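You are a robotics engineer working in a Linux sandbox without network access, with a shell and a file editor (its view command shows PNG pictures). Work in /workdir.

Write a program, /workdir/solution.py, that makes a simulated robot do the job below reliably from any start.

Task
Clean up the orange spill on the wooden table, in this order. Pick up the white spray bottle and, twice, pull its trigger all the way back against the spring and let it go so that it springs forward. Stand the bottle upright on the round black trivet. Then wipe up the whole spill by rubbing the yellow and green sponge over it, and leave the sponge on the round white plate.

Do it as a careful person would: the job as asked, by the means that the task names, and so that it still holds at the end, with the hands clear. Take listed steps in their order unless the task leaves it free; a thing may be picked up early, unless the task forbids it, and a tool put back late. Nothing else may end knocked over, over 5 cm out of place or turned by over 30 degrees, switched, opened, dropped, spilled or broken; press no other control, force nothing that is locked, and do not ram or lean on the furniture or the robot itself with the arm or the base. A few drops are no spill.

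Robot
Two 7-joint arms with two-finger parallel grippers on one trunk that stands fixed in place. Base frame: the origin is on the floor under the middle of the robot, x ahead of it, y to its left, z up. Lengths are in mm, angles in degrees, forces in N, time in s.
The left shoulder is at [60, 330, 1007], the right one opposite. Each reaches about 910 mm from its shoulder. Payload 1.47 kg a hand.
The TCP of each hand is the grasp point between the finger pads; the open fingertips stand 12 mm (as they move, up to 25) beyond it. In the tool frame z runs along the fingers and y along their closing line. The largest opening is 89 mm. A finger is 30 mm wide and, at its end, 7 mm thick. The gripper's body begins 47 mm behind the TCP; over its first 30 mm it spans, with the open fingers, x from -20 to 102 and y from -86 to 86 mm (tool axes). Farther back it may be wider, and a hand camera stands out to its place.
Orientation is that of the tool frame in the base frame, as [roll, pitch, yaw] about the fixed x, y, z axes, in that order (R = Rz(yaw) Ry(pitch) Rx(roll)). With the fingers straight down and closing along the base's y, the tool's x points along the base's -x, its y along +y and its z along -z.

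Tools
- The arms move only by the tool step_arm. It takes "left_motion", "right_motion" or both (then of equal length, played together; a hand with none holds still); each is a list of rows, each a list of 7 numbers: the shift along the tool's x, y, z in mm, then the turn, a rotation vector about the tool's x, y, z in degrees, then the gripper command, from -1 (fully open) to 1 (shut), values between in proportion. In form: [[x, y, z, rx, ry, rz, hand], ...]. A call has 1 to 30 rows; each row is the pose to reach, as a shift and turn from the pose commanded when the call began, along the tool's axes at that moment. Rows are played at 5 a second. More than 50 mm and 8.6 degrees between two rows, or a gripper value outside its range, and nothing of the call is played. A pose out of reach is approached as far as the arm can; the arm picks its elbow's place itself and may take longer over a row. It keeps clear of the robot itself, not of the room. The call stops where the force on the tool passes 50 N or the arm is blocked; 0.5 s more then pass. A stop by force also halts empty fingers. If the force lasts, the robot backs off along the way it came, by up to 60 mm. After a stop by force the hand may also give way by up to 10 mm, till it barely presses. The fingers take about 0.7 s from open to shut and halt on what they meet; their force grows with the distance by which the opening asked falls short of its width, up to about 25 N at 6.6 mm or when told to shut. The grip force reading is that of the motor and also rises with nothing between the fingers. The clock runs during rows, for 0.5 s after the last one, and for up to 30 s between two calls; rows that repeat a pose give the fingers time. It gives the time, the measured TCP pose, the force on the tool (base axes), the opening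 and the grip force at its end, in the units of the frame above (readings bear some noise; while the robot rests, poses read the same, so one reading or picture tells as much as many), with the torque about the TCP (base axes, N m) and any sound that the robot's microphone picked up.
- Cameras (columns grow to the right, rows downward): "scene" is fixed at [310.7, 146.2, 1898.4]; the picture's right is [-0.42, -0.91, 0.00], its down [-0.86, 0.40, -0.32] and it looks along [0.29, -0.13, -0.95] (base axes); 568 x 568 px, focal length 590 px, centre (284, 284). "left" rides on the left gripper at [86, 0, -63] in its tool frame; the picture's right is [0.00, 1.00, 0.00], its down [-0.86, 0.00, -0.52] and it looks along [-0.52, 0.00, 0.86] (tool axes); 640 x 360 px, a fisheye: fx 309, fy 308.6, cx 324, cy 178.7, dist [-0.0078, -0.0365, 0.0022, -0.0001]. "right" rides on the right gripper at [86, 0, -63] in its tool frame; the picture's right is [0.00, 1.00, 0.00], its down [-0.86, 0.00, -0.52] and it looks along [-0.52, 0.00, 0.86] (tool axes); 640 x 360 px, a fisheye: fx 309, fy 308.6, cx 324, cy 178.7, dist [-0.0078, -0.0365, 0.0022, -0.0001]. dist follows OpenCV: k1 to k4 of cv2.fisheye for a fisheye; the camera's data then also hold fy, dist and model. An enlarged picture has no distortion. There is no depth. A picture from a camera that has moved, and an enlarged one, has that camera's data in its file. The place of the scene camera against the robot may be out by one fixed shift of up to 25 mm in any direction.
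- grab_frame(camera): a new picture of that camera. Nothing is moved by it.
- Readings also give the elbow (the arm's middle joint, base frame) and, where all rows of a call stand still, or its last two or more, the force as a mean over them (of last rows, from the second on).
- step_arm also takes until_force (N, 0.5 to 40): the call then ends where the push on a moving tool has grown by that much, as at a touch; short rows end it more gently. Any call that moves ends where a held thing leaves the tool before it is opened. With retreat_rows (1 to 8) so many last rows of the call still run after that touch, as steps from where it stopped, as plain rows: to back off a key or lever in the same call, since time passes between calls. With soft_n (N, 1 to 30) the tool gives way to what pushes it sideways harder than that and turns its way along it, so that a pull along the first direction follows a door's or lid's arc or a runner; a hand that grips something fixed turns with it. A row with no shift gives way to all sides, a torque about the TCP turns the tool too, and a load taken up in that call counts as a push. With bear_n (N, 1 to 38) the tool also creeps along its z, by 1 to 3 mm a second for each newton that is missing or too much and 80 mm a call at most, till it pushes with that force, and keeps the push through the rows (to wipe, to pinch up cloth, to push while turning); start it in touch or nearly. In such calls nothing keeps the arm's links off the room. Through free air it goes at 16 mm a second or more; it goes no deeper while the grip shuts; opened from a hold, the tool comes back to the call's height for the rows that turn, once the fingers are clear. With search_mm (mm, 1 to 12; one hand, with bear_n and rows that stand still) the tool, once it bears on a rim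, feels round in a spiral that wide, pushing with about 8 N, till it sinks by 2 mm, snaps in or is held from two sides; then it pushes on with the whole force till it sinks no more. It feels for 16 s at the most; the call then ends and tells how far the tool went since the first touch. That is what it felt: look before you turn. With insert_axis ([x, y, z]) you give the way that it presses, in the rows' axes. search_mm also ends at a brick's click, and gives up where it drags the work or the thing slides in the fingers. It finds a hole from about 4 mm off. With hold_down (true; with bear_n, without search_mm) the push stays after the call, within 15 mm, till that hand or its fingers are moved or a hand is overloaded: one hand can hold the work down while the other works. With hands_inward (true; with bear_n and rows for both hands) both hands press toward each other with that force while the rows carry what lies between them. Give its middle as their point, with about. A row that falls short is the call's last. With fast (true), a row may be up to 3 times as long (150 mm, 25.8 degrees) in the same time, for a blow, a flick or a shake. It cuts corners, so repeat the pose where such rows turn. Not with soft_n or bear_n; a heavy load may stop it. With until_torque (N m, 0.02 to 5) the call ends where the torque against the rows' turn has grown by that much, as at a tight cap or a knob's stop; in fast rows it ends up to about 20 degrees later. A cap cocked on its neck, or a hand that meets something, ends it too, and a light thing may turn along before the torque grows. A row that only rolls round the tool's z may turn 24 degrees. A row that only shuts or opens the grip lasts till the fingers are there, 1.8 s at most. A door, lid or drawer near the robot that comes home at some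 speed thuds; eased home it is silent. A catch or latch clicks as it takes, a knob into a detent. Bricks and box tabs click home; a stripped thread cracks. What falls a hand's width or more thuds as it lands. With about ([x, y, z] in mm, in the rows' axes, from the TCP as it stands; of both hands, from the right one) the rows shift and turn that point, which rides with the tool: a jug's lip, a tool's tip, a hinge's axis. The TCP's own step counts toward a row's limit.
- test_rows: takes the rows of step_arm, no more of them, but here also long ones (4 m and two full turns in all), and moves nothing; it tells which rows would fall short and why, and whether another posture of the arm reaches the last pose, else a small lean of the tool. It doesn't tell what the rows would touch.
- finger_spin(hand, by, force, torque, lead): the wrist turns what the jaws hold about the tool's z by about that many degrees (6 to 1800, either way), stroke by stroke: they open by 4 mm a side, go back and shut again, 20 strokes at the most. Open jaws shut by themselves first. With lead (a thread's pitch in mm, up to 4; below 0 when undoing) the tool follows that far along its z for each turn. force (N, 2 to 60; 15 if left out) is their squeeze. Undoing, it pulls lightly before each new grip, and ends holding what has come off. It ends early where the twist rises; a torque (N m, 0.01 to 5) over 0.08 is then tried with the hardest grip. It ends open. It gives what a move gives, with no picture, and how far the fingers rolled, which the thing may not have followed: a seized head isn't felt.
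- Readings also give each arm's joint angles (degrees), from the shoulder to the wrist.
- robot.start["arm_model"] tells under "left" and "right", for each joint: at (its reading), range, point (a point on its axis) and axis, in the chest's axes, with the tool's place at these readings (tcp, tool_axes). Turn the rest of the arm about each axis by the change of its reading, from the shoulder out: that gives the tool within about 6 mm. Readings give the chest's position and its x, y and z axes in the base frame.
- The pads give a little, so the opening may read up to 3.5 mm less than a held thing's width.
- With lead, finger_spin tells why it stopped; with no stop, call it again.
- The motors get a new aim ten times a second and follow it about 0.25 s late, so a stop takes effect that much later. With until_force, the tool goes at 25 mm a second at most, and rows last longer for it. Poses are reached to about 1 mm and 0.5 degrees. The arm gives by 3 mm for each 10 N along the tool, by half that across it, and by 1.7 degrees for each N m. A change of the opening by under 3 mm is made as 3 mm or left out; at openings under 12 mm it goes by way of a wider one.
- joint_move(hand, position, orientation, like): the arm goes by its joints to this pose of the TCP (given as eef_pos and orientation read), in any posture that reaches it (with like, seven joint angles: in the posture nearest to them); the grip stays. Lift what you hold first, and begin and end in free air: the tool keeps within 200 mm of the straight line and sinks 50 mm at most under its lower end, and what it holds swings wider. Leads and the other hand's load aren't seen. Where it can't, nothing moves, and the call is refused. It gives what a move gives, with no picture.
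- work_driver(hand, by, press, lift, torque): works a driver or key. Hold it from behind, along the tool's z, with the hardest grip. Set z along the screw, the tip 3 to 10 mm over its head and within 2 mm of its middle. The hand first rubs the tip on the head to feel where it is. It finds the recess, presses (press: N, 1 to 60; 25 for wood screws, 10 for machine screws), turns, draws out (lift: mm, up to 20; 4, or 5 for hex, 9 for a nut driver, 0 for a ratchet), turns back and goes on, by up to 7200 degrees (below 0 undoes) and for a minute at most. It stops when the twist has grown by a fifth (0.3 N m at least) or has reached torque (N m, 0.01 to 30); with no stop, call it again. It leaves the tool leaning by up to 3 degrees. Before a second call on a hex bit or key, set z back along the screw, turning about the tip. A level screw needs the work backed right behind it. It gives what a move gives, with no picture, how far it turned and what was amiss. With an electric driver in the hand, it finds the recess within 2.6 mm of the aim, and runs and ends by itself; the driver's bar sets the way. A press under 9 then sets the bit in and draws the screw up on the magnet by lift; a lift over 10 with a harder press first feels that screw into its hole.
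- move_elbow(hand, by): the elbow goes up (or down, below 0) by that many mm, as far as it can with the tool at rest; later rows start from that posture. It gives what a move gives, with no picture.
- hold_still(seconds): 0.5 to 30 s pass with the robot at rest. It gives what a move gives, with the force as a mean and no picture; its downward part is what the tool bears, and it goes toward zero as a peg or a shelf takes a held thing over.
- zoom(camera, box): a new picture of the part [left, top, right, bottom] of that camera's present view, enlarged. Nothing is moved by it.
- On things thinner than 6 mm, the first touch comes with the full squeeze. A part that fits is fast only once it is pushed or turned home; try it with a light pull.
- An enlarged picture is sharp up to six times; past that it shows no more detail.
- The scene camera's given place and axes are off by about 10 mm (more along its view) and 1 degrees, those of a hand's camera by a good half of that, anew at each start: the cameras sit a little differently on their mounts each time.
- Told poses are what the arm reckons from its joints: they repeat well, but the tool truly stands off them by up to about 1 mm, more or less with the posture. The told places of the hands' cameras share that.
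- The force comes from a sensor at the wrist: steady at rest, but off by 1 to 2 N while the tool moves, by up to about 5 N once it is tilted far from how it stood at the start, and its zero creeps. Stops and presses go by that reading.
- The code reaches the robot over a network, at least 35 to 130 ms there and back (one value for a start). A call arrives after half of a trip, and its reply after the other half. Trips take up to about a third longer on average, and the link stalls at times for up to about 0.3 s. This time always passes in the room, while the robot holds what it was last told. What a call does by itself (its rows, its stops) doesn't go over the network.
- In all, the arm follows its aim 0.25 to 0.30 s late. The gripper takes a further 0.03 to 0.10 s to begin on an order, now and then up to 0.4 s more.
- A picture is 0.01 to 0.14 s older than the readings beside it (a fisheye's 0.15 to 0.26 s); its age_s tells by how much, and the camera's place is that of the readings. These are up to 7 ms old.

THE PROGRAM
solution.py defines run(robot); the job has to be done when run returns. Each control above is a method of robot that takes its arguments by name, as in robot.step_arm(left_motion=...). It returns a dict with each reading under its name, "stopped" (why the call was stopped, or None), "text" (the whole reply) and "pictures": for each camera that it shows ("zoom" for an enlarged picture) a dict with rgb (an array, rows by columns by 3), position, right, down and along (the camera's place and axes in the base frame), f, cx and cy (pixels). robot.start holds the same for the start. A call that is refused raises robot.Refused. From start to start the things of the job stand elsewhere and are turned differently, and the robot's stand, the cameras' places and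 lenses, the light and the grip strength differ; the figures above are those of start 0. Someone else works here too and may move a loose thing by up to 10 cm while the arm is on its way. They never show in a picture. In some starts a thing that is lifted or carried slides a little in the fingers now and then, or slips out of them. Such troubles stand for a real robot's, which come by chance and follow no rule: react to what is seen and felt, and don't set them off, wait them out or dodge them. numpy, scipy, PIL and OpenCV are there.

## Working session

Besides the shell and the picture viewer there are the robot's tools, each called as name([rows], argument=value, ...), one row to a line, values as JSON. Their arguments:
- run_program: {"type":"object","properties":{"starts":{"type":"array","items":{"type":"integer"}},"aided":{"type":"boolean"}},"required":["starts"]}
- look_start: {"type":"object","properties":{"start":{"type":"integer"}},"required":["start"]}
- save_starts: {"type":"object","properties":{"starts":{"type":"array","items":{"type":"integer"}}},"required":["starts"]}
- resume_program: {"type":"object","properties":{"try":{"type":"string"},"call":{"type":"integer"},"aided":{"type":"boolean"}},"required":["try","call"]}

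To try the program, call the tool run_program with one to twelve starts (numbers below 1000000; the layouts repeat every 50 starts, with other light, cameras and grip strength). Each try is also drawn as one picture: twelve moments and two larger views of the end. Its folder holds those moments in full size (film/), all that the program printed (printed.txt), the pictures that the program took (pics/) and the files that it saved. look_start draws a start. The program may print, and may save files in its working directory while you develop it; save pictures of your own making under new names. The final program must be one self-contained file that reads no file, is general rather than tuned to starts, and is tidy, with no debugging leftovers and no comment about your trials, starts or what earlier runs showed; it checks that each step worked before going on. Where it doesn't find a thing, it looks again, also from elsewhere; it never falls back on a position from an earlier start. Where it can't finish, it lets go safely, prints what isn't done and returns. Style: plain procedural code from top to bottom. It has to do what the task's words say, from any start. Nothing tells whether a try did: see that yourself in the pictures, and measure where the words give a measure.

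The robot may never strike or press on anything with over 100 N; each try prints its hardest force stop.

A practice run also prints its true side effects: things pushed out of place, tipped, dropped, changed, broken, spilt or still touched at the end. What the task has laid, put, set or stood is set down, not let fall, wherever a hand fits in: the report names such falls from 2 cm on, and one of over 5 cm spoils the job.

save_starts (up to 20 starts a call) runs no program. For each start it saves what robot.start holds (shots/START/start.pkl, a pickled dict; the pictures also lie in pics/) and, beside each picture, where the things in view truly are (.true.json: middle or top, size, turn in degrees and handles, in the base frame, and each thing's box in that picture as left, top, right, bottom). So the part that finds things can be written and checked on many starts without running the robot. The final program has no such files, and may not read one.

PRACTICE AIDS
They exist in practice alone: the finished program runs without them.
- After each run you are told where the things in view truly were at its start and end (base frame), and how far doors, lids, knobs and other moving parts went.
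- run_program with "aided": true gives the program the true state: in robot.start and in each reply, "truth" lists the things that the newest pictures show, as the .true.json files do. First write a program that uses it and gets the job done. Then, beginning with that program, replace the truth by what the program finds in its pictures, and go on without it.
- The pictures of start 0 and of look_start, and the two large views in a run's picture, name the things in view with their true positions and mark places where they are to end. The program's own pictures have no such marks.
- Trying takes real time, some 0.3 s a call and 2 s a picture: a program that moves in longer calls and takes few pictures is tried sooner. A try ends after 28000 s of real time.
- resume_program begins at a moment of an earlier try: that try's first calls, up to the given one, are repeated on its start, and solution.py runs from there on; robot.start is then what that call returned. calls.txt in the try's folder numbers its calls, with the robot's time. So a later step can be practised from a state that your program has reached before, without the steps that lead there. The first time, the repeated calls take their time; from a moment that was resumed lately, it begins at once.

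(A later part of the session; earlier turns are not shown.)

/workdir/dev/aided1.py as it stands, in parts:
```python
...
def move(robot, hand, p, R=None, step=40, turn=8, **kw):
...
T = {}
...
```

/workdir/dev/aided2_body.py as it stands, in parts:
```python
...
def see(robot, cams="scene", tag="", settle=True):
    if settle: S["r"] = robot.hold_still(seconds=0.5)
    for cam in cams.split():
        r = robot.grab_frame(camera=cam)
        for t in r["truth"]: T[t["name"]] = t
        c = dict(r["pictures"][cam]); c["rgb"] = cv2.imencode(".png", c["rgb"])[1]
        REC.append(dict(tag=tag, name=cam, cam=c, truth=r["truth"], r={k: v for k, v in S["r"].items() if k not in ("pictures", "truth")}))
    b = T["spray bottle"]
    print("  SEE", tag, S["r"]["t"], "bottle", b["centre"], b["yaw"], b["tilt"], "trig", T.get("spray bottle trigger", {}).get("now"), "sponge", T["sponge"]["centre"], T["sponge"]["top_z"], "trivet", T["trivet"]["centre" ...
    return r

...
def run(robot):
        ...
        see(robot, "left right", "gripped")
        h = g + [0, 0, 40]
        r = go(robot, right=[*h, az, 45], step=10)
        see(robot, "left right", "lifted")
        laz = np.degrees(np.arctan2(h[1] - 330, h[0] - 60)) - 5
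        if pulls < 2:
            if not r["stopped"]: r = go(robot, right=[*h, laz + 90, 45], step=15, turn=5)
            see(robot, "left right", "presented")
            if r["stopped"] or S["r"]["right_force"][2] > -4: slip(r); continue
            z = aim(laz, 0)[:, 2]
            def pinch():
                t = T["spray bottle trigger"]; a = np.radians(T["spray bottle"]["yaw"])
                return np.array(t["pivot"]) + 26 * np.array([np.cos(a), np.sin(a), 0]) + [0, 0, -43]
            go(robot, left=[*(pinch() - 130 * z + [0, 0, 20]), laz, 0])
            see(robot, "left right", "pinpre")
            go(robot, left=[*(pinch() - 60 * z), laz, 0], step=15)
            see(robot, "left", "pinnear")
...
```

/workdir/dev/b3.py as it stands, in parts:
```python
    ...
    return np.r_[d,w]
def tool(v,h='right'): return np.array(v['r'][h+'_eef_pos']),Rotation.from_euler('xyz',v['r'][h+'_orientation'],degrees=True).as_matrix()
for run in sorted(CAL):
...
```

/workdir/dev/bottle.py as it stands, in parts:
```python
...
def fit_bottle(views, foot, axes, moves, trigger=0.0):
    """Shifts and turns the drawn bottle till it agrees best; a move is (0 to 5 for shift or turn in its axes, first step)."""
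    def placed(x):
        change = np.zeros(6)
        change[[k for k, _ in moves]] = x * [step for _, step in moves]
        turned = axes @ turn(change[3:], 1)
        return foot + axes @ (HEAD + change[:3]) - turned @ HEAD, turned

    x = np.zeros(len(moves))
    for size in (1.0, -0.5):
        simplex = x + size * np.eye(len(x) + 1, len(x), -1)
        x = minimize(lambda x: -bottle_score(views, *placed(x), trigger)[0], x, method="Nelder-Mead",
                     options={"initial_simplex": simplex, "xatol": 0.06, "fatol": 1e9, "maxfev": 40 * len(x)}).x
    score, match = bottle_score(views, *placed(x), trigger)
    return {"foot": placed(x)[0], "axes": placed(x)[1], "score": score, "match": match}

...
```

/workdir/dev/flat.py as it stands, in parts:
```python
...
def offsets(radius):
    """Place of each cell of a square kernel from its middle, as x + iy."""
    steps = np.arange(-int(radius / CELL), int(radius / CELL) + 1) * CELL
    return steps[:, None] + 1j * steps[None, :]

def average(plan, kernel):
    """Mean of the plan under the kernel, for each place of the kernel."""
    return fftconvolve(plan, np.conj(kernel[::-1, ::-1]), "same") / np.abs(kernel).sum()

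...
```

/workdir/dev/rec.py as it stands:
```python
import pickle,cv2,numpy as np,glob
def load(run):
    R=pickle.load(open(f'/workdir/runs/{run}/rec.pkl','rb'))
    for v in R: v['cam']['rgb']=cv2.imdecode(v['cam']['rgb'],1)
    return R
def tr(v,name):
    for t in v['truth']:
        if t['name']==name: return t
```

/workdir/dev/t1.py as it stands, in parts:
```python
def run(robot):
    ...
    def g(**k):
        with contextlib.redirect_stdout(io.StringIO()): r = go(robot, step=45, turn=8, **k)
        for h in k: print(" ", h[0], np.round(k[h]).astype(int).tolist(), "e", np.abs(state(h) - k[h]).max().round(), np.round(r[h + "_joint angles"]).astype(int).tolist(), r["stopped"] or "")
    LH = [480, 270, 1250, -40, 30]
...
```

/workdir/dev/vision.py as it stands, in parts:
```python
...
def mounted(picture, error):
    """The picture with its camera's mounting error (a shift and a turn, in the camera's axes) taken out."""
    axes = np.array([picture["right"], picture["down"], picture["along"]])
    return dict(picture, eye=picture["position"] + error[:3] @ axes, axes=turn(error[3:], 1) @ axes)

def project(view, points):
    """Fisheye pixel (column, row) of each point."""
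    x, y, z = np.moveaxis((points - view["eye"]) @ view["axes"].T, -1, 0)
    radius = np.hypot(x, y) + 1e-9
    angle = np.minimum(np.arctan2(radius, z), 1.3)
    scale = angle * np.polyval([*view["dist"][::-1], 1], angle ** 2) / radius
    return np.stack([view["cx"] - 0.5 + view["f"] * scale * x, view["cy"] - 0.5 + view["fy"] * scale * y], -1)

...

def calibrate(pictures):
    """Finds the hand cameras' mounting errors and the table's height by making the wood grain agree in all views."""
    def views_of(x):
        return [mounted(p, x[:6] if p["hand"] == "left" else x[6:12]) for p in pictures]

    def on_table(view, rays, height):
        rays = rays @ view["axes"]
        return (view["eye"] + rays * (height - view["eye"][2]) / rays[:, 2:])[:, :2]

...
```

View /workdir/dev/m1.png

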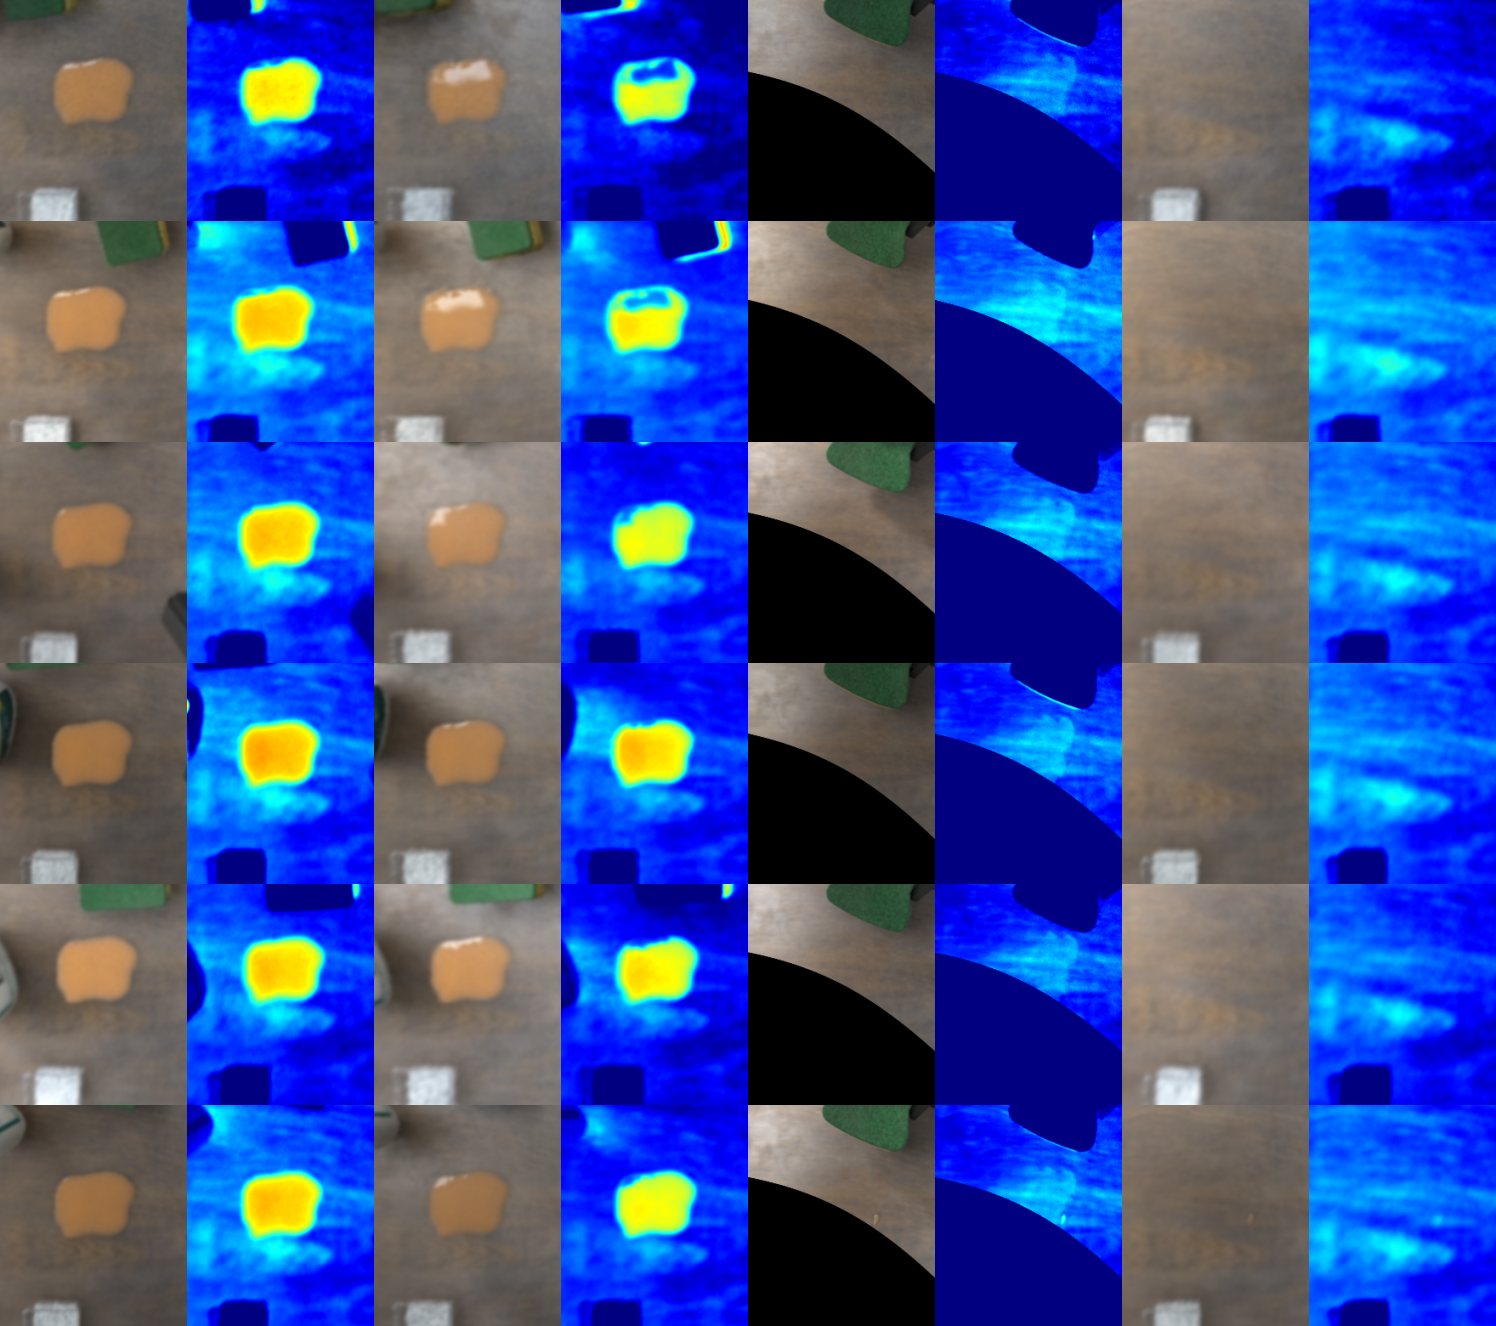

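```bash
cd /workdir; cat > dev/core.py <<'E'
"""Work the spray bottle's trigger twice, stand it on the trivet, wipe up the spill and leave the sponge on the plate.

The right hand holds the bottle by its head while the left one pinches the trigger against the collar;
the left hand then does the wiping. A hand's pose is [x, y, z, heading, dip]: the fingers point along
the heading, dip degrees below level, and close along a level line.
"""
import itertools

import cv2
import numpy as np
from scipy.ndimage import maximum_filter
from scipy.optimize import least_squares, minimize
from scipy.signal import fftconvolve
from scipy.spatial.transform import Rotation

UP = np.array([0.0, 0.0, 1.0])
HANDS = ("left", "right")
SHOULDER = {"left": np.array([60.0, 330, 1007]), "right": np.array([60.0, -330, 1007])}
OPEN, SHUT = -1.0, 1.0

# Poses of the left hand from which the table is surveyed; the right hand mirrors them.
SURVEY = [(380, 220, 1250, -170, 90), (450, 250, 1230, -110, 55), (560, 300, 1250, -65, 25), (440, 260, 1250, -35, 28)]
HOME = SURVEY[-1]
HOME_JOINTS = [5, -50, -5, 137, 43, 46, -55]
WORK_AREA = (300, 960, -700, 620)
CELL = 2.0

TRIVET_RADIUS, TRIVET_HEIGHT = 90, 18
PLATE_RADIUS, PLATE_HEIGHT, PLATE_FLOOR = 100, 20, 6
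SPONGE_LENGTH, SPONGE_WIDTH, SPONGE_HEIGHT = 90, 60, 32
SPONGE_SQUEEZE = 1 - 2 * 44 / 89
CARRY_HEIGHT = 40

# Places on the bottle: x toward the nozzle, z up the neck from the foot.
HEAD = np.array([0, 0, 240.0])
GRIP_POINT = np.array([0, 0, 260.0])
PINCH_POINT = np.array([9.5, 0, 205])
TRIGGER_PIVOT = np.array([35.5, 0, 248])
TEAL_MARKS = np.array([[0, 0, 216.0], [51, 0, 259], [43, 0, 220]])
TEAL, WHITE = 0, 1

# Ways in which a fit may move the bottle: (0 to 2 shift, 3 to 5 turn, in its own axes; first step).
ON_FOOT = [(0, 6), (1, 6), (5, 8)]
IN_FINGERS = [(0, 5), (2, 5), (4, 4)]
FREELY = [(0, 5), (1, 5), (2, 6), (3, 4), (4, 4), (5, 6)]

rig = {}


# ---------------------------------------------------------------- geometry and cameras

def turn(axis, degrees):
    return Rotation.from_rotvec(np.asarray(axis, float) * degrees, degrees=True).as_matrix()


def wrap(angle):
    return (angle + 180) % 360 - 180


def bearing(vector):
    return np.degrees(np.arctan2(vector[1], vector[0]))


def apart(one, other):
    return np.linalg.norm((one - other)[:2])


def tool_axes(pose):
    return turn(UP, pose[3]) @ turn([0, 1, 0], pose[4]) @ np.array([[0, 0, 1], [0, -1, 0], [1, 0, 0]])


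def backed(pose, distance):
    """The pose drawn back along the fingers."""
    return np.r_[pose[:3] - distance * tool_axes(pose)[:, 2], pose[3:]]


def raised(pose, height):
    return pose + np.array([0, 0, height, 0, 0])


def in_reach(hand, pose):
    """Whether the arm spans the way from its shoulder to the wrist, which lies 247 mm back and 76 mm aside."""
    span = backed(pose, 247)[:3] - SHOULDER[hand]
    along = span @ tool_axes(pose)[:, 2]
    return np.hypot(along, np.sqrt(span @ span - along ** 2) - 76) < 625


def mounted(picture, error):
    """The picture with its camera's mounting error (a shift and a turn, in the camera's axes) taken out."""
    axes = np.array([picture["right"], picture["down"], picture["along"]])
    return dict(picture, eye=picture["position"] + error[:3] @ axes, axes=turn(error[3:], 1) @ axes)


def project(view, points):
    """Fisheye pixel (column, row) of each point."""
    x, y, z = np.moveaxis((points - view["eye"]) @ view["axes"].T, -1, 0)
    radius = np.hypot(x, y) + 1e-9
    angle = np.minimum(np.arctan2(radius, z), 1.3)
    scale = angle * np.polyval([*view["dist"][::-1], 1], angle ** 2) / radius
    return np.stack([view["cx"] - 0.5 + view["f"] * scale * x, view["cy"] - 0.5 + view["fy"] * scale * y], -1)


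def grid(area, step, height):
    x, y = np.meshgrid(np.arange(area[0], area[1], step), np.arange(area[2], area[3], step), indexing="ij")
    return np.stack([x, y, np.full(x.shape, height)], -1).astype(float)


def around(point, radius):
    return point[0] - radius, point[0] + radius, point[1] - radius, point[1] + radius


def sample(view, image, points):
    """What an image of this view shows at each point of a grid; 0 outside the picture."""
    return cv2.remap(image, project(view, points).astype(np.float32), None, cv2.INTER_LINEAR)


def blur(image, sigma):
    return cv2.GaussianBlur(image.astype(np.float32), (0, 0), sigma)


def plan_view(view, points):
    return sample(view, blur(view["rgb"], 0.7), points)


def grain_matches(one, other, reach):
    """Pairs of cells at which the same patch of wood grain shows in two plan views."""
    half, far, pairs = 20, 20 + reach, []
    shown = cv2.blur((one[1] & other[1]).astype(np.float32), (2 * half, 2 * half)) > 0.99
    for i, j in itertools.product(range(far, shown.shape[0] - far, 24), range(far, shown.shape[1] - far, 30)):
        if not shown[i, j]:
            continue
        fit = cv2.matchTemplate(other[0][i - far:i + far + 1, j - far:j + far + 1],
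                                one[0][i - half:i + half + 1, j - half:j + half + 1], cv2.TM_CCOEFF_NORMED)
        u, v = np.unravel_index(fit.argmax(), fit.shape)
        if fit[u, v] > 0.5 and 0 < u < 2 * reach and 0 < v < 2 * reach:
            before, after = fit[[u - 1, u], [v, v - 1]], fit[[u + 1, u], [v, v + 1]]
            fine = (after - before) / (4 * fit[u, v] - 2 * after - 2 * before + 1e-9)
            pairs.append([[i, j], [i + u - reach, j + v - reach] + fine])
    return np.array(pairs).reshape(-1, 2, 2)


def calibrate(pictures):
    """Find the cameras' mounting errors and the table's height, so that the wood grain agrees in all views."""
    def views_for(x):
        return [mounted(p, x[:6] if p["hand"] == "left" else x[6:12]) for p in pictures]

    def on_table(view, rays, height):
        rays = rays @ view["axes"]
        return (view["eye"] + rays * (height - view["eye"][2]) / rays[:, 2:])[:, :2]

    def misfit(x):
        views = views_for(x)
        gaps = [on_table(views[a], rays_a, x[12]) - on_table(views[b], rays_b, x[12]) for a, rays_a, b, rays_b in matches]
        return np.r_[np.concatenate(gaps).ravel(), (x - start) / spread]

    x = start = np.r_[np.zeros(12), rig["table"]]
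    spread = np.r_[np.tile([10, 10, 10, 1, 1, 1], 2), 50]
    for reach, tolerance in ((20, 5.0), (6, 1.5), (3, 1.0)):
        views, cells, grains, matches = views_for(x), grid(WORK_AREA, CELL, x[12]), [], []
        for view in views:
            plan = plan_view(view, cells)
            grain = plan[..., 0] - 0.6 * plan[..., 2]
            grain = blur(grain, 0.8) - blur(grain, 4)
            grains.append((grain / (np.sqrt(blur(grain ** 2, 5)) + 0.3), plan.sum(-1) > 60))
        for a, b in itertools.combinations(range(len(views)), 2):
            points = cells[0, 0] + CELL * grain_matches(grains[a], grains[b], reach) @ np.eye(2, 3)
            matches.append((a, (points[:, 0] - views[a]["eye"]) @ views[a]["axes"].T,
                            b, (points[:, 1] - views[b]["eye"]) @ views[b]["axes"].T))
        result = least_squares(misfit, x, loss="cauchy", f_scale=tolerance, x_scale="jac")
        x = result.x
    if np.sum(np.abs(result.fun) < 1.5) < 600:
        return None
    rig["mount"], rig["table"] = {"left": x[:6], "right": x[6:12]}, x[12]
    return views_for(x)


# ---------------------------------------------------------------- finding the bottle

def ring(z, half_x, half_y, power=1.0):
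    angles = np.linspace(0, 2 * np.pi, 16, endpoint=False)
    circle = np.column_stack([np.cos(angles), np.sin(angles)])
    return np.column_stack([np.sign(circle) * abs(circle) ** power * [half_x, half_y], np.full(16, z)])


def slab(outline, half_y):
    return np.array([[x, y, z] for x, z in outline for y in (-half_y, half_y)], float)


# Convex parts: body, neck, collar, stem, head, tail, nozzle and the two halves of the trigger.
BOTTLE_PARTS = [
    (WHITE, np.r_[ring(2, 50, 26, 0.75), ring(50, 53, 29, 0.75), ring(100, 52, 28, 0.75),
                  ring(125, 43, 25, 0.8), ring(172, 16, 15)]),
    (WHITE, np.r_[ring(170, 15, 15), ring(206, 14, 14)]),
    (TEAL, np.r_[ring(206, 16.5, 16.5), ring(226, 16.5, 16.5)]),
    (TEAL, np.r_[ring(226, 11, 11), ring(237, 11, 11)]),
    (WHITE, slab([(-38, 237), (-35, 257), (-25, 269), (5, 269.5), (44.5, 268), (44.5, 247), (10, 237)], 12)),
    (WHITE, slab([(-40, 224), (-38, 240), (-18, 240), (-33, 224)], 12)),
    (TEAL, slab([(44.5, 252), (44.5, 266.5), (57, 266.5), (57, 252)], 7.5)),
    (TEAL, slab([(33, 243), (41, 245), (47, 218), (41, 218)], 6)),
    (TEAL, slab([(47, 218), (41, 218), (38, 201), (43, 200)], 6)),
]


def colour_cues(view):
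    """How surely each pixel is teal, and white, from -1 to 1; 0 where a black finger may hide them."""
    if "cues" not in view:
        rgb = blur(view["rgb"], 0.7)
        teal = np.clip((rgb[..., 1:].min(-1) - rgb[..., 0]) / (rgb.max(-1) + 10) / 0.15 - 2, -1, 1)
        light = rgb.min(-1) - 2 * np.maximum(rgb[..., 0] - rgb[..., 2], 0)
        usual = np.median(light[rgb.max(-1) > 40])
        white = np.clip((light / usual - 1.3) / 0.3, -1, 1)
        hidden = (rgb.max(-1) < 0.55 * usual) & (teal < 0)
        view["cues"] = np.dstack([teal, np.maximum(white, teal)]) * ~hidden[..., None]
    return view["cues"]


def bottle_score(views, foot, axes, trigger=0.0):
    """How well a drawing of the bottle agrees with the views, and the share of its teal that they bear out."""
    parts = [corners for _, corners in BOTTLE_PARTS]
    parts[-2:] = [(corners - TRIGGER_PIVOT) @ turn([0, 1, 0], trigger).T + TRIGGER_PIVOT for corners in parts[-2:]]
    points, ends = foot + np.concatenate(parts) @ axes.T, np.cumsum([len(part) for part in parts])[:-1]
    score = found = drawn = 0.0
    for view in views:
        pixels = project(view, points)
        low, high = np.clip([pixels.min(0) - 2, pixels.max(0) + 3], 0, view["rgb"].shape[1::-1]).astype(int)
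        if np.any(high <= low):
            continue
        cues = colour_cues(view)[low[1]:high[1], low[0]:high[0]]
        canvas = np.zeros(cues.shape, np.uint8)
        outlines = np.split(np.round((pixels - low) * 16).astype(np.int32), ends)
        eye = (view["eye"] - foot) @ axes
        for k in np.argsort([-np.linalg.norm(np.clip(eye, part.min(0), part.max(0)) - eye) for part in parts]):
            colour = (255, 0) if BOTTLE_PARTS[k][0] == TEAL else (0, 255)
            cv2.fillConvexPoly(canvas, cv2.convexHull(outlines[k]), colour, cv2.LINE_AA, 4)
        score += np.dot(cv2.sumElems(canvas * cues)[:2], [1, 0.1]) / 255
        found += np.sum(canvas[..., TEAL] * (cues[..., TEAL] > 0)) / 255
        drawn += np.sum(canvas[..., TEAL] * (cues[..., TEAL] != 0)) / 255
    return score, found / (drawn + 20)


def fit_bottle(views, foot, axes, moves, trigger=0.0):
    """Shift and turn the drawing of the bottle, in the given ways, till it agrees best with the views."""
    def placed(x):
        change = np.zeros(6)
        change[[way for way, _ in moves]] = x * [step for _, step in moves]
        turned = axes @ turn(change[3:], 1)
        return foot + axes @ (HEAD + change[:3]) - turned @ HEAD, turned

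    x = np.zeros(len(moves))
    for size in (1.0, -0.5):
        options = {"initial_simplex": x + size * np.eye(len(x) + 1, len(x), -1),
                   "xatol": 0.06, "fatol": np.inf, "maxfev": 40 * len(x)}
        x = minimize(lambda y: -bottle_score(views, *placed(y), trigger)[0], x, method="Nelder-Mead", options=options).x
    foot, axes = placed(x)
    score, match = bottle_score(views, foot, axes, trigger)
    return {"foot": foot, "axes": axes, "score": score, "match": match,
            "lean": np.degrees(np.arccos(np.clip(axes[2, 2], -1, 1)))}


def likely_bottles(views, height, attitude):
    """Poses of a bottle with its foot at this height that would put its teal parts where the views show teal."""
    step, yaws, votes = 6, np.arange(0, 360, 12), []
    for mark in TEAL_MARKS @ attitude.T:
        cells = grid(WORK_AREA, step, height + mark[2])
        teal = [sample(view, blur(np.maximum(colour_cues(view)[..., TEAL], 0), 1.5), cells) for view in views]
        votes.append(blur(sum(teal), 0.8))
    total = np.array([sum(np.roll(vote, -np.round(mark[:2] / step).astype(int), (0, 1))
                          for vote, mark in zip(votes, TEAL_MARKS @ (turn(UP, yaw) @ attitude).T)) for yaw in yaws])
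    peaks = np.argwhere((total == maximum_filter(total, (1, 5, 5))) & (total > 0.25 * total.max()))
    peaks = sorted(peaks.tolist(), key=lambda peak: -total[tuple(peak)])[:80]
    return [(np.r_[cells[i, j, :2], height], turn(UP, yaws[k]) @ attitude) for k, i, j in peaks]


def find_bottle(views, last=None):
    """The bottle where it rests, on the table or on the trivet."""
    levels = rig["table"] + np.array([0, TRIVET_HEIGHT])
    poses = [pose for level in levels for pose in likely_bottles(views, level, np.eye(3))]
    poses += [pose for side in (90, -90) for pose in likely_bottles(views, levels[0] + 28, turn([1, 0, 0], side))]
    poses.sort(key=lambda pose: -bottle_score(views, *pose)[0])
    poses = poses[:3] + ([(last["foot"], last["axes"])] if last else [])
    fits = [fit_bottle(views, foot, axes, ON_FOOT if axes[2, 2] > 0.5 else IN_FINGERS) for foot, axes in poses]
    if not fits:
        return None
    best = max(fits, key=lambda fit: fit["score"])
    free = fit_bottle(views, best["foot"], best["axes"], FREELY)
    if free["lean"] < 5:
        head, upright = free["foot"] + free["axes"] @ HEAD, turn(UP, bearing(free["axes"][:, 0]))
        best = max((fit_bottle(views, np.r_[head[:2], level], upright, ON_FOOT) for level in levels),
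                   key=lambda fit: fit["score"])
    elif free["score"] > 1.1 * best["score"]:
        best = free
    return best if best["match"] > 0.55 else None


# ---------------------------------------------------------------- finding the flat things

def offsets(radius):
    """Place of each cell of a square kernel from its middle, as x + iy."""
    steps = np.arange(-int(radius / CELL), int(radius / CELL) + 1) * CELL
    return steps[:, None] + 1j * steps[None, :]


def average(plan, kernel):
    """Mean of the plan under the kernel, for each place of the kernel."""
    return fftconvolve(plan, np.conj(kernel[::-1, ::-1]), "same") / np.abs(kernel).sum()


def edge_directions(views, cells):
    """Direction of the edges in the plan views, as complex numbers of twice its angle."""
    edges = shown = 0
    for view in views:
        plan = plan_view(view, cells)
        seen = cv2.erode(np.uint8(plan.sum(-1) > 50), np.ones((5, 5)))
        down, across = np.gradient(np.log(blur(plan.mean(-1), 0.6) + 10))
        slope = down + 1j * across
        edges, shown = edges + seen * slope ** 2 / (abs(slope) ** 2 + 0.03 ** 2), shown + seen
    return edges / (shown + 0.2)


def roundness(edges, inner, outer):
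    """For each middle, how well the edges between two radii follow a circle, sector by sector."""
    z = offsets(outer)
    band = np.exp(2j * np.angle(z)) * (abs(z) > inner) * (abs(z) < outer)
    sectors = np.floor(np.angle(z) / (np.pi / 6)) % 12
    return np.mean([np.sqrt(np.maximum(average(edges, band * (sectors == k)).real, 0)) for k in range(12)], 0) ** 2


def best_cell(cells, score, least):
    best = np.unravel_index(score.argmax(), score.shape)
    return cells[best] if score[best] > least else None


def find_trivet(views):
    """Middle of the trivet's top: a round rim with parallel bars inside."""
    cells = grid(WORK_AREA, CELL, rig["table"] + TRIVET_HEIGHT - 2)
    edges = edge_directions(views, cells)
    bars = abs(average(edges, 1.0 * (abs(offsets(TRIVET_RADIUS)) < TRIVET_RADIUS - 15)))
    middle = best_cell(cells, roundness(edges, TRIVET_RADIUS - 11, TRIVET_RADIUS + 2) * np.minimum(bars / 0.15, 1), 0.17)
    return None if middle is None else middle + 2 * UP


def find_plate(views):
    """Middle of the plate's floor: a round rim, white inside."""
    cells = grid(WORK_AREA, CELL, rig["table"] + PLATE_HEIGHT)
    white = np.max([sample(view, colour_cues(view)[..., WHITE], cells) > 0.5 for view in views], 0)
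    white = average(1.0 * white, 1.0 * (abs(offsets(PLATE_RADIUS)) < PLATE_RADIUS - 10))
    rim = roundness(edge_directions(views, cells), PLATE_RADIUS - 4, PLATE_RADIUS + 2)
    middle = best_cell(cells, rim * np.minimum(white / 0.5, 1), 0.25)
    return None if middle is None else middle - (PLATE_HEIGHT - PLATE_FLOOR) * UP


def greenness(rgb):
    return np.clip((rgb[..., 1] - rgb[..., ::2].max(-1)) / (rgb[..., 1] + 10) / 0.08 - 1.8, -1, 1)


def find_sponge(views, base=0):
    """Middle of the sponge's green top and the heading of its long side, if it lies this far over the table."""
    cells, z = grid(WORK_AREA, CELL, rig["table"] + base + SPONGE_HEIGHT), offsets(60)
    green = shown = 0
    for view in views:
        plan = plan_view(view, cells)
        seen = (greenness(plan) > 0) | (plan.max(-1) > 45)
        green, shown = green + greenness(plan) * seen, shown + seen
    green = green / (shown + 0.1)
    middle = np.unravel_index(average(green, 1.0 * (abs(z) < 35)).argmax(), green.shape)
    near = tuple(slice(max(k - 60, 0), k + 60) for k in middle)
    scores = {}
    for heading in range(0, 180, 3):
        along = z * np.exp(-1j * np.radians(heading))
        depth = np.minimum(SPONGE_LENGTH / 2 - abs(along.real), SPONGE_WIDTH / 2 - abs(along.imag))
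        scores[heading] = average(green[near], np.clip(depth / CELL + 0.5, 0, 1))
    heading = max(scores, key=lambda k: scores[k].max())
    top = best_cell(cells[near], scores[heading], 0.35)
    return None if top is None else {"top": top, "heading": heading}


def orangeness(plan):
    red, green, blue = np.moveaxis(plan, -1, 0)
    return (red - blue) / (red + 10) * (green < 0.78 * red) * (red > 50)


def find_spill(views):
    """The points of the table that the spill covers, and how orange it is."""
    cells = grid(WORK_AREA, CELL, rig["table"])
    orange = np.sort([blur(orangeness(plan_view(view, cells)), 0.7) for view in views], 0)[-min(3, len(views))]
    core = cv2.erode(orange, np.uint8(abs(offsets(16)) <= 16))
    seed = np.unravel_index(core.argmax(), core.shape)
    level = float(orange[seed])
    if core[seed] < 0.38:
        return None
    _, labels = cv2.connectedComponents(cv2.morphologyEx(np.uint8(orange > 0.78 * level), cv2.MORPH_OPEN, np.ones((5, 5))))
    points = cells[labels == labels[seed]]
    return {"points": points, "level": level} if labels[seed] and np.ptp(points, axis=0).max() < 200 else None


def spill_left(views, spill):
    """Points of the spill's patch that any of the views still shows orange, and the share of the patch in sight."""
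    cells = grid(around(spill["points"].mean(0), 120), 1.0, rig["table"])
    patch = np.zeros(cells.shape[:2], np.uint8)
    corners = np.round(spill["points"] - cells[0, 0])[:, 1::-1].astype(np.int32)
    cv2.fillConvexPoly(patch, cv2.convexHull(corners), 1)
    plans = [plan_view(view, cells) for view in views]
    orange = np.max([orangeness(plan) for plan in plans], 0) > 0.82 * spill["level"]
    wood = np.max([(plan.max(-1) > 50) & (greenness(plan) < 0) for plan in plans], 0)
    return cells[orange & (cv2.dilate(patch, np.ones((17, 17))) > 0)], wood[patch > 0].mean()


# ---------------------------------------------------------------- moving and looking

def tool(hand):
    """Measured place and axes of a hand's tool."""
    reading = rig["reading"]
    return (np.array(reading[hand + "_eef_pos"], float),
            Rotation.from_euler("xyz", reading[hand + "_orientation"], degrees=True).as_matrix())


def pose_of(hand):
    place, axes = tool(hand)
    return np.r_[place, bearing([-axes[1, 1], axes[0, 1]]), bearing([axes[2, 0], -axes[2, 2]])]


def gap(hand):
    return rig["reading"][hand + "_finger_gap"]


def play(robot, paths, **options):
    """Take the hands through their lists of poses; tells why the arms stopped early, or None."""
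    for first in range(0, max(map(len, paths.values())), 28):
        for hand, path in paths.items():
            place, axes = tool(hand)
            options[hand + "_motion"] = [
                np.r_[(pose[:3] - place) @ axes, Rotation.from_matrix(axes.T @ tool_axes(pose)).as_rotvec(degrees=True),
                      rig["grip"][hand]].tolist() for pose in path[first:first + 28]]
        rig["reading"] = robot.step_arm(**options)
        if rig["reading"]["stopped"]:
            return rig["reading"]["stopped"]
    return None


def glide(robot, goals, step, **options):
    """Move the hands straight to their goals, by this many mm a row at most."""
    starts = {hand: pose_of(hand) for hand in goals}
    for hand, goal in goals.items():
        starts[hand][3] = goal[3] + wrap(starts[hand][3] - goal[3]) if abs(goal[3]) > 179 else starts[hand][3]
    rows = max(max(np.linalg.norm((goal - starts[hand])[:3]) / step,
                   np.linalg.norm((goal - starts[hand])[3:]) / min(step / 3, 7)) for hand, goal in goals.items())
    paths = {hand: np.linspace(starts[hand], goal, int(rows) + 2)[1:] for hand, goal in goals.items()}
    return play(robot, paths, **options)


def go(robot, step=30, **goals):
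    """Move the hands to their goals; false if a push or a slip ended the move."""
    goals = {hand: np.array(goal, float) for hand, goal in goals.items()}
    for tolerance in (2.5, 4, 8):
        if glide(robot, goals, step):
            return False
        errors = [np.r_[(goal - pose_of(hand))[:3], wrap(goal - pose_of(hand))[3:]] for hand, goal in goals.items()]
        if np.linalg.norm(errors, axis=1).max() < tolerance:
            return True
    raise RuntimeError("an arm can't reach its goal")


def set_grip(robot, hand, grip):
    rig["grip"][hand] = grip
    rig["reading"] = robot.step_arm(**{hand + "_motion": [[0, 0, 0, 0, 0, 0, grip]] * 3})


def mirrored(hand, pose):
    return np.array(pose, float) * ([1, 1, 1, 1, 1] if hand == "left" else [1, -1, 1, -1, 1])


def go_home(robot, *hands):
    """Raise the hands over everything on the table and bring them to their resting poses and postures."""
    for hand in hands:
        home, pose = mirrored(hand, HOME), pose_of(hand)
        if pose[2] < 1190:
            go(robot, **{hand: np.r_[pose[:2], 1190, pose[3:]] if in_reach(hand, np.r_[pose[:2], 1190, pose[3:]])
                         else np.r_[(2 * pose[:2] + home[:2]) / 3, 1190, pose[3:]]})
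        go(robot, **{hand: home if abs(pose[3]) < 175 else np.r_[home[:3], pose[3:]]})
        if np.abs(np.array(rig["reading"][hand + "_joint angles"]) - HOME_JOINTS).max() > 60:
            angles = Rotation.from_matrix(tool_axes(home)).as_euler("xyz", degrees=True)
            rig["reading"] = robot.joint_move(hand=hand, position=home[:3].tolist(), orientation=angles.tolist(), like=HOME_JOINTS)


def look(robot, *hands):
    rig["reading"] = robot.hold_still(seconds=0.5)
    return [mounted(dict(robot.grab_frame(camera=hand)["pictures"][hand], hand=hand), rig["mount"][hand]) for hand in hands]


def survey(robot, *hands):
    """Views of the table from all sides, taken with these hands."""
    go_home(robot, *hands)
    views = []
    for pose in SURVEY:
        go(robot, **{hand: mirrored(hand, pose) for hand in hands})
        views += look(robot, *hands)
    return views


def seek(robot, name, finder, views, free_hands=HANDS):
    """What the finder makes of these views, or else of new ones from elsewhere."""
    thing = finder(views)
    for _ in range(2):
        if thing is None:
            thing = finder(survey(robot, *free_hands))
    if thing is None:
        raise RuntimeError(f"the {name} isn't to be seen")
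    return thing


def lower(robot, hand, depth, force):
    """Lower the hand till what it holds touches down; false if it meets nothing or loses it."""
    stopped = glide(robot, {hand: raised(pose_of(hand), -depth)}, 3, until_force=force)
    return bool(stopped) and "left the tool" not in stopped


def release(robot, hand):
    set_grip(robot, hand, OPEN)
    go(robot, 20, **{hand: backed(pose_of(hand), 110)})
    rig["held"][hand] = None


# ---------------------------------------------------------------- the bottle

def bottle_grip(bottle):
    """Pose of the right hand with the bottle's head between its fingers, from behind or from the front."""
    point = bottle["foot"] + bottle["axes"] @ GRIP_POINT
    outward = bearing(point - SHOULDER["right"])
    off = (bearing(bottle["axes"][:, 0]) - outward + 90) % 180 - 90
    for askew in range(0, 45, 5):
        pose = np.r_[point, outward + off - np.sign(off) * min(askew, abs(off)), 45]
        if in_reach("right", pose) and in_reach("right", backed(pose, 100)):
            return pose
    raise RuntimeError("the bottle is out of reach")


def held_bottle():
    """Foot and axes of the bottle in the right hand."""
    place, axes = tool("right")
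    return place + axes @ rig["held"]["right"][0], axes @ rig["held"]["right"][1]


def note_hold(bottle):
    place, axes = tool("right")
    rig["held"]["right"] = (bottle["foot"] - place) @ axes, axes.T @ bottle["axes"]


def carrying_pose(foot, heading):
    """Pose of the right hand that has the bottle upright with its foot here."""
    offset, axes = rig["held"]["right"]
    pose = np.r_[0, 0, 0, heading, bearing([axes[0, 2], -axes[2, 2]])]
    return np.r_[foot - tool_axes(pose) @ offset, pose[3:]]


def bears_bottle():
    return 15 < gap("right") < 36 and rig["reading"]["right_force"][2] < rig["unladen"] - 4


def check_hold(views, trigger=0.0):
    """Measure how the bottle sits in the right hand; false if it is gone or has slid to the fingers' ends."""
    foot, axes = held_bottle()
    start = max((foot + axes @ [x, 0, z] for x in (0, -10, 10, -20, 20) for z in (0, -10, -20, -30, -40)),
                key=lambda place: bottle_score(views, place, axes, trigger)[0])
    bottle = fit_bottle(views, start, axes, IN_FINGERS, trigger)
    if bottle["match"] < 0.4 or not 15 < gap("right") < 36:
        return False
    note_hold(bottle)
    slide = (tool("right")[0] - bottle["foot"]) @ bottle["axes"] - GRIP_POINT
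    return slide[2] < 16 and abs(slide[0]) < 22 and bottle["lean"] < 15


def pick_up_bottle(robot, bottle):
    """Close in on the head, looking on the way, grip it and lift; false if it has been moved or didn't come along."""
    for distance in (100, 50):
        go(robot, right=backed(bottle_grip(bottle), distance))
        seen = find_bottle(look(robot, *HANDS), bottle)
        if seen is None or apart(seen["foot"], bottle["foot"]) > 12 or seen["axes"][:, 0] @ bottle["axes"][:, 0] < 0.97:
            go(robot, right=backed(pose_of("right"), 110 - distance))
            return False
        bottle = seen
    grip = bottle_grip(bottle)
    go(robot, 15, right=grip)
    if bottle_score(look(robot, *HANDS), bottle["foot"], bottle["axes"])[1] < 0.4:
        release(robot, "right")
        return False
    rig["unladen"] = rig["reading"]["right_force"][2]
    set_grip(robot, "right", SHUT)
    place, axes = tool("right")
    side = axes[:, 1] * np.sign(axes[:, 1] @ bottle["axes"][:, 1])
    nozzle = np.cross(side, bottle["axes"][:, 2])
    nozzle /= np.linalg.norm(nozzle)
    aligned = np.column_stack([nozzle, side, np.cross(nozzle, side)])
    note_hold({"foot": place - aligned @ GRIP_POINT, "axes": aligned})
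    if 20 < gap("right") < 29:
        foot = np.r_[bottle["foot"][:2], rig["table"] + CARRY_HEIGHT]
        if go(robot, 10, right=carrying_pose(foot, grip[3])) and bears_bottle():
            return True
    put_bottle_back(robot)
    return False


def put_bottle_back(robot):
    """Stand the bottle where it hangs, if the hand still has it, and draw the hand away."""
    rig["reading"] = robot.hold_still(seconds=0.5)
    if bears_bottle():
        foot = held_bottle()[0]
        go(robot, 10, right=carrying_pose(foot, pose_of("right")[3]))
        lower(robot, "right", foot[2] - rig["table"] + 10, 4)
    release(robot, "right")


def pinch_pose():
    """Pose of the left hand with one finger before the trigger and the other behind the collar."""
    foot, axes = held_bottle()
    return np.r_[foot + axes @ PINCH_POINT, pose_of("right")[3] - 90, 0]


def trigger_angle(views):
    return max(range(-4, 26, 2), key=lambda angle: bottle_score(views, *held_bottle(), angle)[0])


def pull_trigger(robot, done):
    """Turn the bottle's side to the left hand and pinch the trigger till two pulls are done; false if the hold fails."""
    foot = np.r_[held_bottle()[0][:2], rig["table"] + CARRY_HEIGHT]
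    for _ in range(20):
        heading = bearing(foot - SHOULDER["left"]) - 35
        if (apart(foot, SHOULDER["left"]) > 520 and in_reach("left", np.r_[foot + PINCH_POINT, heading, 0])
                and in_reach("right", carrying_pose(foot, heading + 90))):
            break
        foot[:2] += 0.1 * ([600, -80] - foot[:2])
    if not (go(robot, 15, right=carrying_pose(foot, heading + 90)) and bears_bottle()):
        return False
    firm = True
    for _ in range(3):
        for distance, height in ((130, 20), (60, 0), (0, 0)):
            if firm:
                firm = go(robot, 30 if height else 15, left=raised(backed(pinch_pose(), distance), height))
                firm = check_hold(look(robot, "left")) and firm
        while firm and done["pulls"] < 2 and np.linalg.norm((pinch_pose() - pose_of("left"))[:3]) < 8:
            set_grip(robot, "left", SHUT)
            views = look(robot, "left")
            pulled = check_hold(views, 20) and 46 < gap("left") < 57 and trigger_angle(views) > 10
            set_grip(robot, "left", OPEN)
            views = look(robot, "left")
            firm = check_hold(views)
            if not pulled or (firm and trigger_angle(views) > 8):
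                break
            done["pulls"] += 1
        go(robot, 15, left=backed(pose_of("left"), max(130 - apart(pose_of("left"), pinch_pose()), 0)))
        if done["pulls"] == 2 or not firm:
            break
    go_home(robot, "left")
    return firm and done["pulls"] == 2


def watching_pose(point):
    """Pose from which the left camera sees the bottle's side and the table under it."""
    heading = bearing(point - SHOULDER["left"]) - 20
    return backed(np.r_[point[:2], 1230, heading, 0], min(430, apart(point, SHOULDER["left"]) - 380)) + [0, 0, 0, 0, 12]


def stand_on_trivet(robot, trivet):
    """Carry the bottle over the trivet and set it down; false if the hold fails."""
    height = rig["table"] + CARRY_HEIGHT
    for leg in range(6):
        foot = held_bottle()[0]
        short = 150 if leg == 0 else 0
        goal = np.r_[trivet[:2] + (foot - trivet)[:2] * min(short / (apart(foot, trivet) + 1), 1), height]
        heading = bearing(goal - SHOULDER["right"]) + 10
        if foot[2] < height - 4 and not go(robot, 10, right=raised(pose_of("right"), height - foot[2])):
            return False
        if not (go(robot, 15, right=carrying_pose(goal, heading)) and bears_bottle()):
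            return False
        go(robot, left=watching_pose(trivet))
        views = look(robot, *HANDS)
        if not (check_hold(views[:1]) and bears_bottle()):
            return False
        trivet = seek(robot, "trivet", find_trivet, views, ["left"])
        if apart(held_bottle()[0], trivet) < 15:
            break
    else:
        raise RuntimeError("the bottle can't be brought over the trivet")
    go(robot, 10, right=carrying_pose(np.r_[trivet[:2], held_bottle()[0][2]], heading))
    if not lower(robot, "right", held_bottle()[0][2] - trivet[2] + 10, 4):
        return False
    release(robot, "right")
    return True


def bottle_stands(bottle, trivet):
    return bottle["lean"] < 5 and apart(bottle["foot"], trivet) < 35


def spray(robot, views, done):
    """Work the trigger twice and leave the bottle standing on the trivet."""
    trivet = seek(robot, "trivet", find_trivet, views)
    for _ in range(10):
        bottle = seek(robot, "bottle", find_bottle, views)
        if done["pulls"] == 2 and apart(bottle["foot"], trivet) < 200:
            go_home(robot, "right")
            trivet = seek(robot, "trivet", find_trivet, survey(robot, *HANDS))
            if bottle_stands(bottle, trivet):
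                done["bottle"] = True
                return bottle
        if bottle["lean"] > 20:
            raise RuntimeError("the bottle has fallen over")
        go_home(robot, "left")
        if pick_up_bottle(robot, bottle):
            if not ((done["pulls"] == 2 or pull_trigger(robot, done)) and stand_on_trivet(robot, trivet)):
                put_bottle_back(robot)
        views = look(robot, *HANDS)
    raise RuntimeError("the bottle keeps getting away")


# ---------------------------------------------------------------- the sponge

def sponge_grip(sponge, bottle):
    """Pose of the left hand across the sponge's narrow width, clear of the bottle."""
    outward = bearing(sponge["top"] - SHOULDER["left"])
    off = (sponge["heading"] - outward + 100) % 180 - 100
    for askew, dip, way in itertools.product((0, 10, 20), (70, 60), (off, off - 180 * np.sign(off))):
        pose = np.r_[sponge["top"] + UP, outward + way - np.sign(way) * askew, dip]
        clear = min(apart(backed(pose, back)[:3], bottle["foot"]) for back in (0, 140, 280)) > 125
        if abs(way) < 115 and clear and in_reach("left", pose) and in_reach("left", backed(pose, 110)):
            return pose
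    raise RuntimeError("the sponge is out of reach")


def holds_sponge(views):
    """Whether the left camera shows the sponge between the fingers, and they press on it."""
    place, axes = tool("left")
    patch = place + grid((-12, 13, -12, 13), 3, 6) @ axes.T
    return greenness(plan_view(views[0], patch)).mean() > 0 and rig["reading"]["left_finger_force"] > 3


def carry_sponge(robot, point):
    """Lift the sponge clear of the plate's rim and take it over a point; false if it is lost."""
    here = pose_of("left")
    here[2] = rig["table"] + SPONGE_HEIGHT + CARRY_HEIGHT + 2
    there = np.r_[point[:2], here[2], bearing(point - SHOULDER["left"]), here[4]]
    return go(robot, 15, left=here) and go(robot, 15, left=there)


def pick_up_sponge(robot, sponge, bottle, plate):
    """Close in on the sponge, looking on the way, and grip it; false if it has been moved or isn't in the fingers."""
    for distance in (110, 50):
        go(robot, left=backed(sponge_grip(sponge, bottle), distance))
        seen = find_sponge(look(robot, "left"), PLATE_FLOOR * (apart(sponge["top"], plate) < PLATE_RADIUS))
        if seen is None or apart(seen["top"], sponge["top"]) > 15 or abs(wrap(2 * (seen["heading"] - sponge["heading"]))) > 30:
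            go(robot, left=backed(pose_of("left"), 200 - distance))
            return False
        sponge = seen
    glide(robot, {"left": sponge_grip(sponge, bottle)}, 10, until_force=6)
    set_grip(robot, "left", SPONGE_SQUEEZE)
    rig["held"]["left"] = True
    if holds_sponge(look(robot, "left")):
        return True
    release(robot, "left")
    return False


def rubbing_path(points, heading, margin):
    """Lanes along and then across the sponge that take it this far beyond the points on every side."""
    axes = turn(UP, heading)[:2, :2]
    low, high = (points[:, :2] @ axes).min(0), (points[:, :2] @ axes).max(0)
    half = np.maximum((high - low - [SPONGE_LENGTH, SPONGE_WIDTH]) / 2 + margin, 15)
    lanes = [np.linspace(-1, 1, int(2 * size / 20) + 2) for size in half]
    corners = [(end * (-1) ** k, lane) for k, lane in enumerate(lanes[1]) for end in (-1, 1)]
    corners += [(lane * -corners[-1][0], end * (-1) ** k) for k, lane in enumerate(lanes[0]) for end in (1, -1)]
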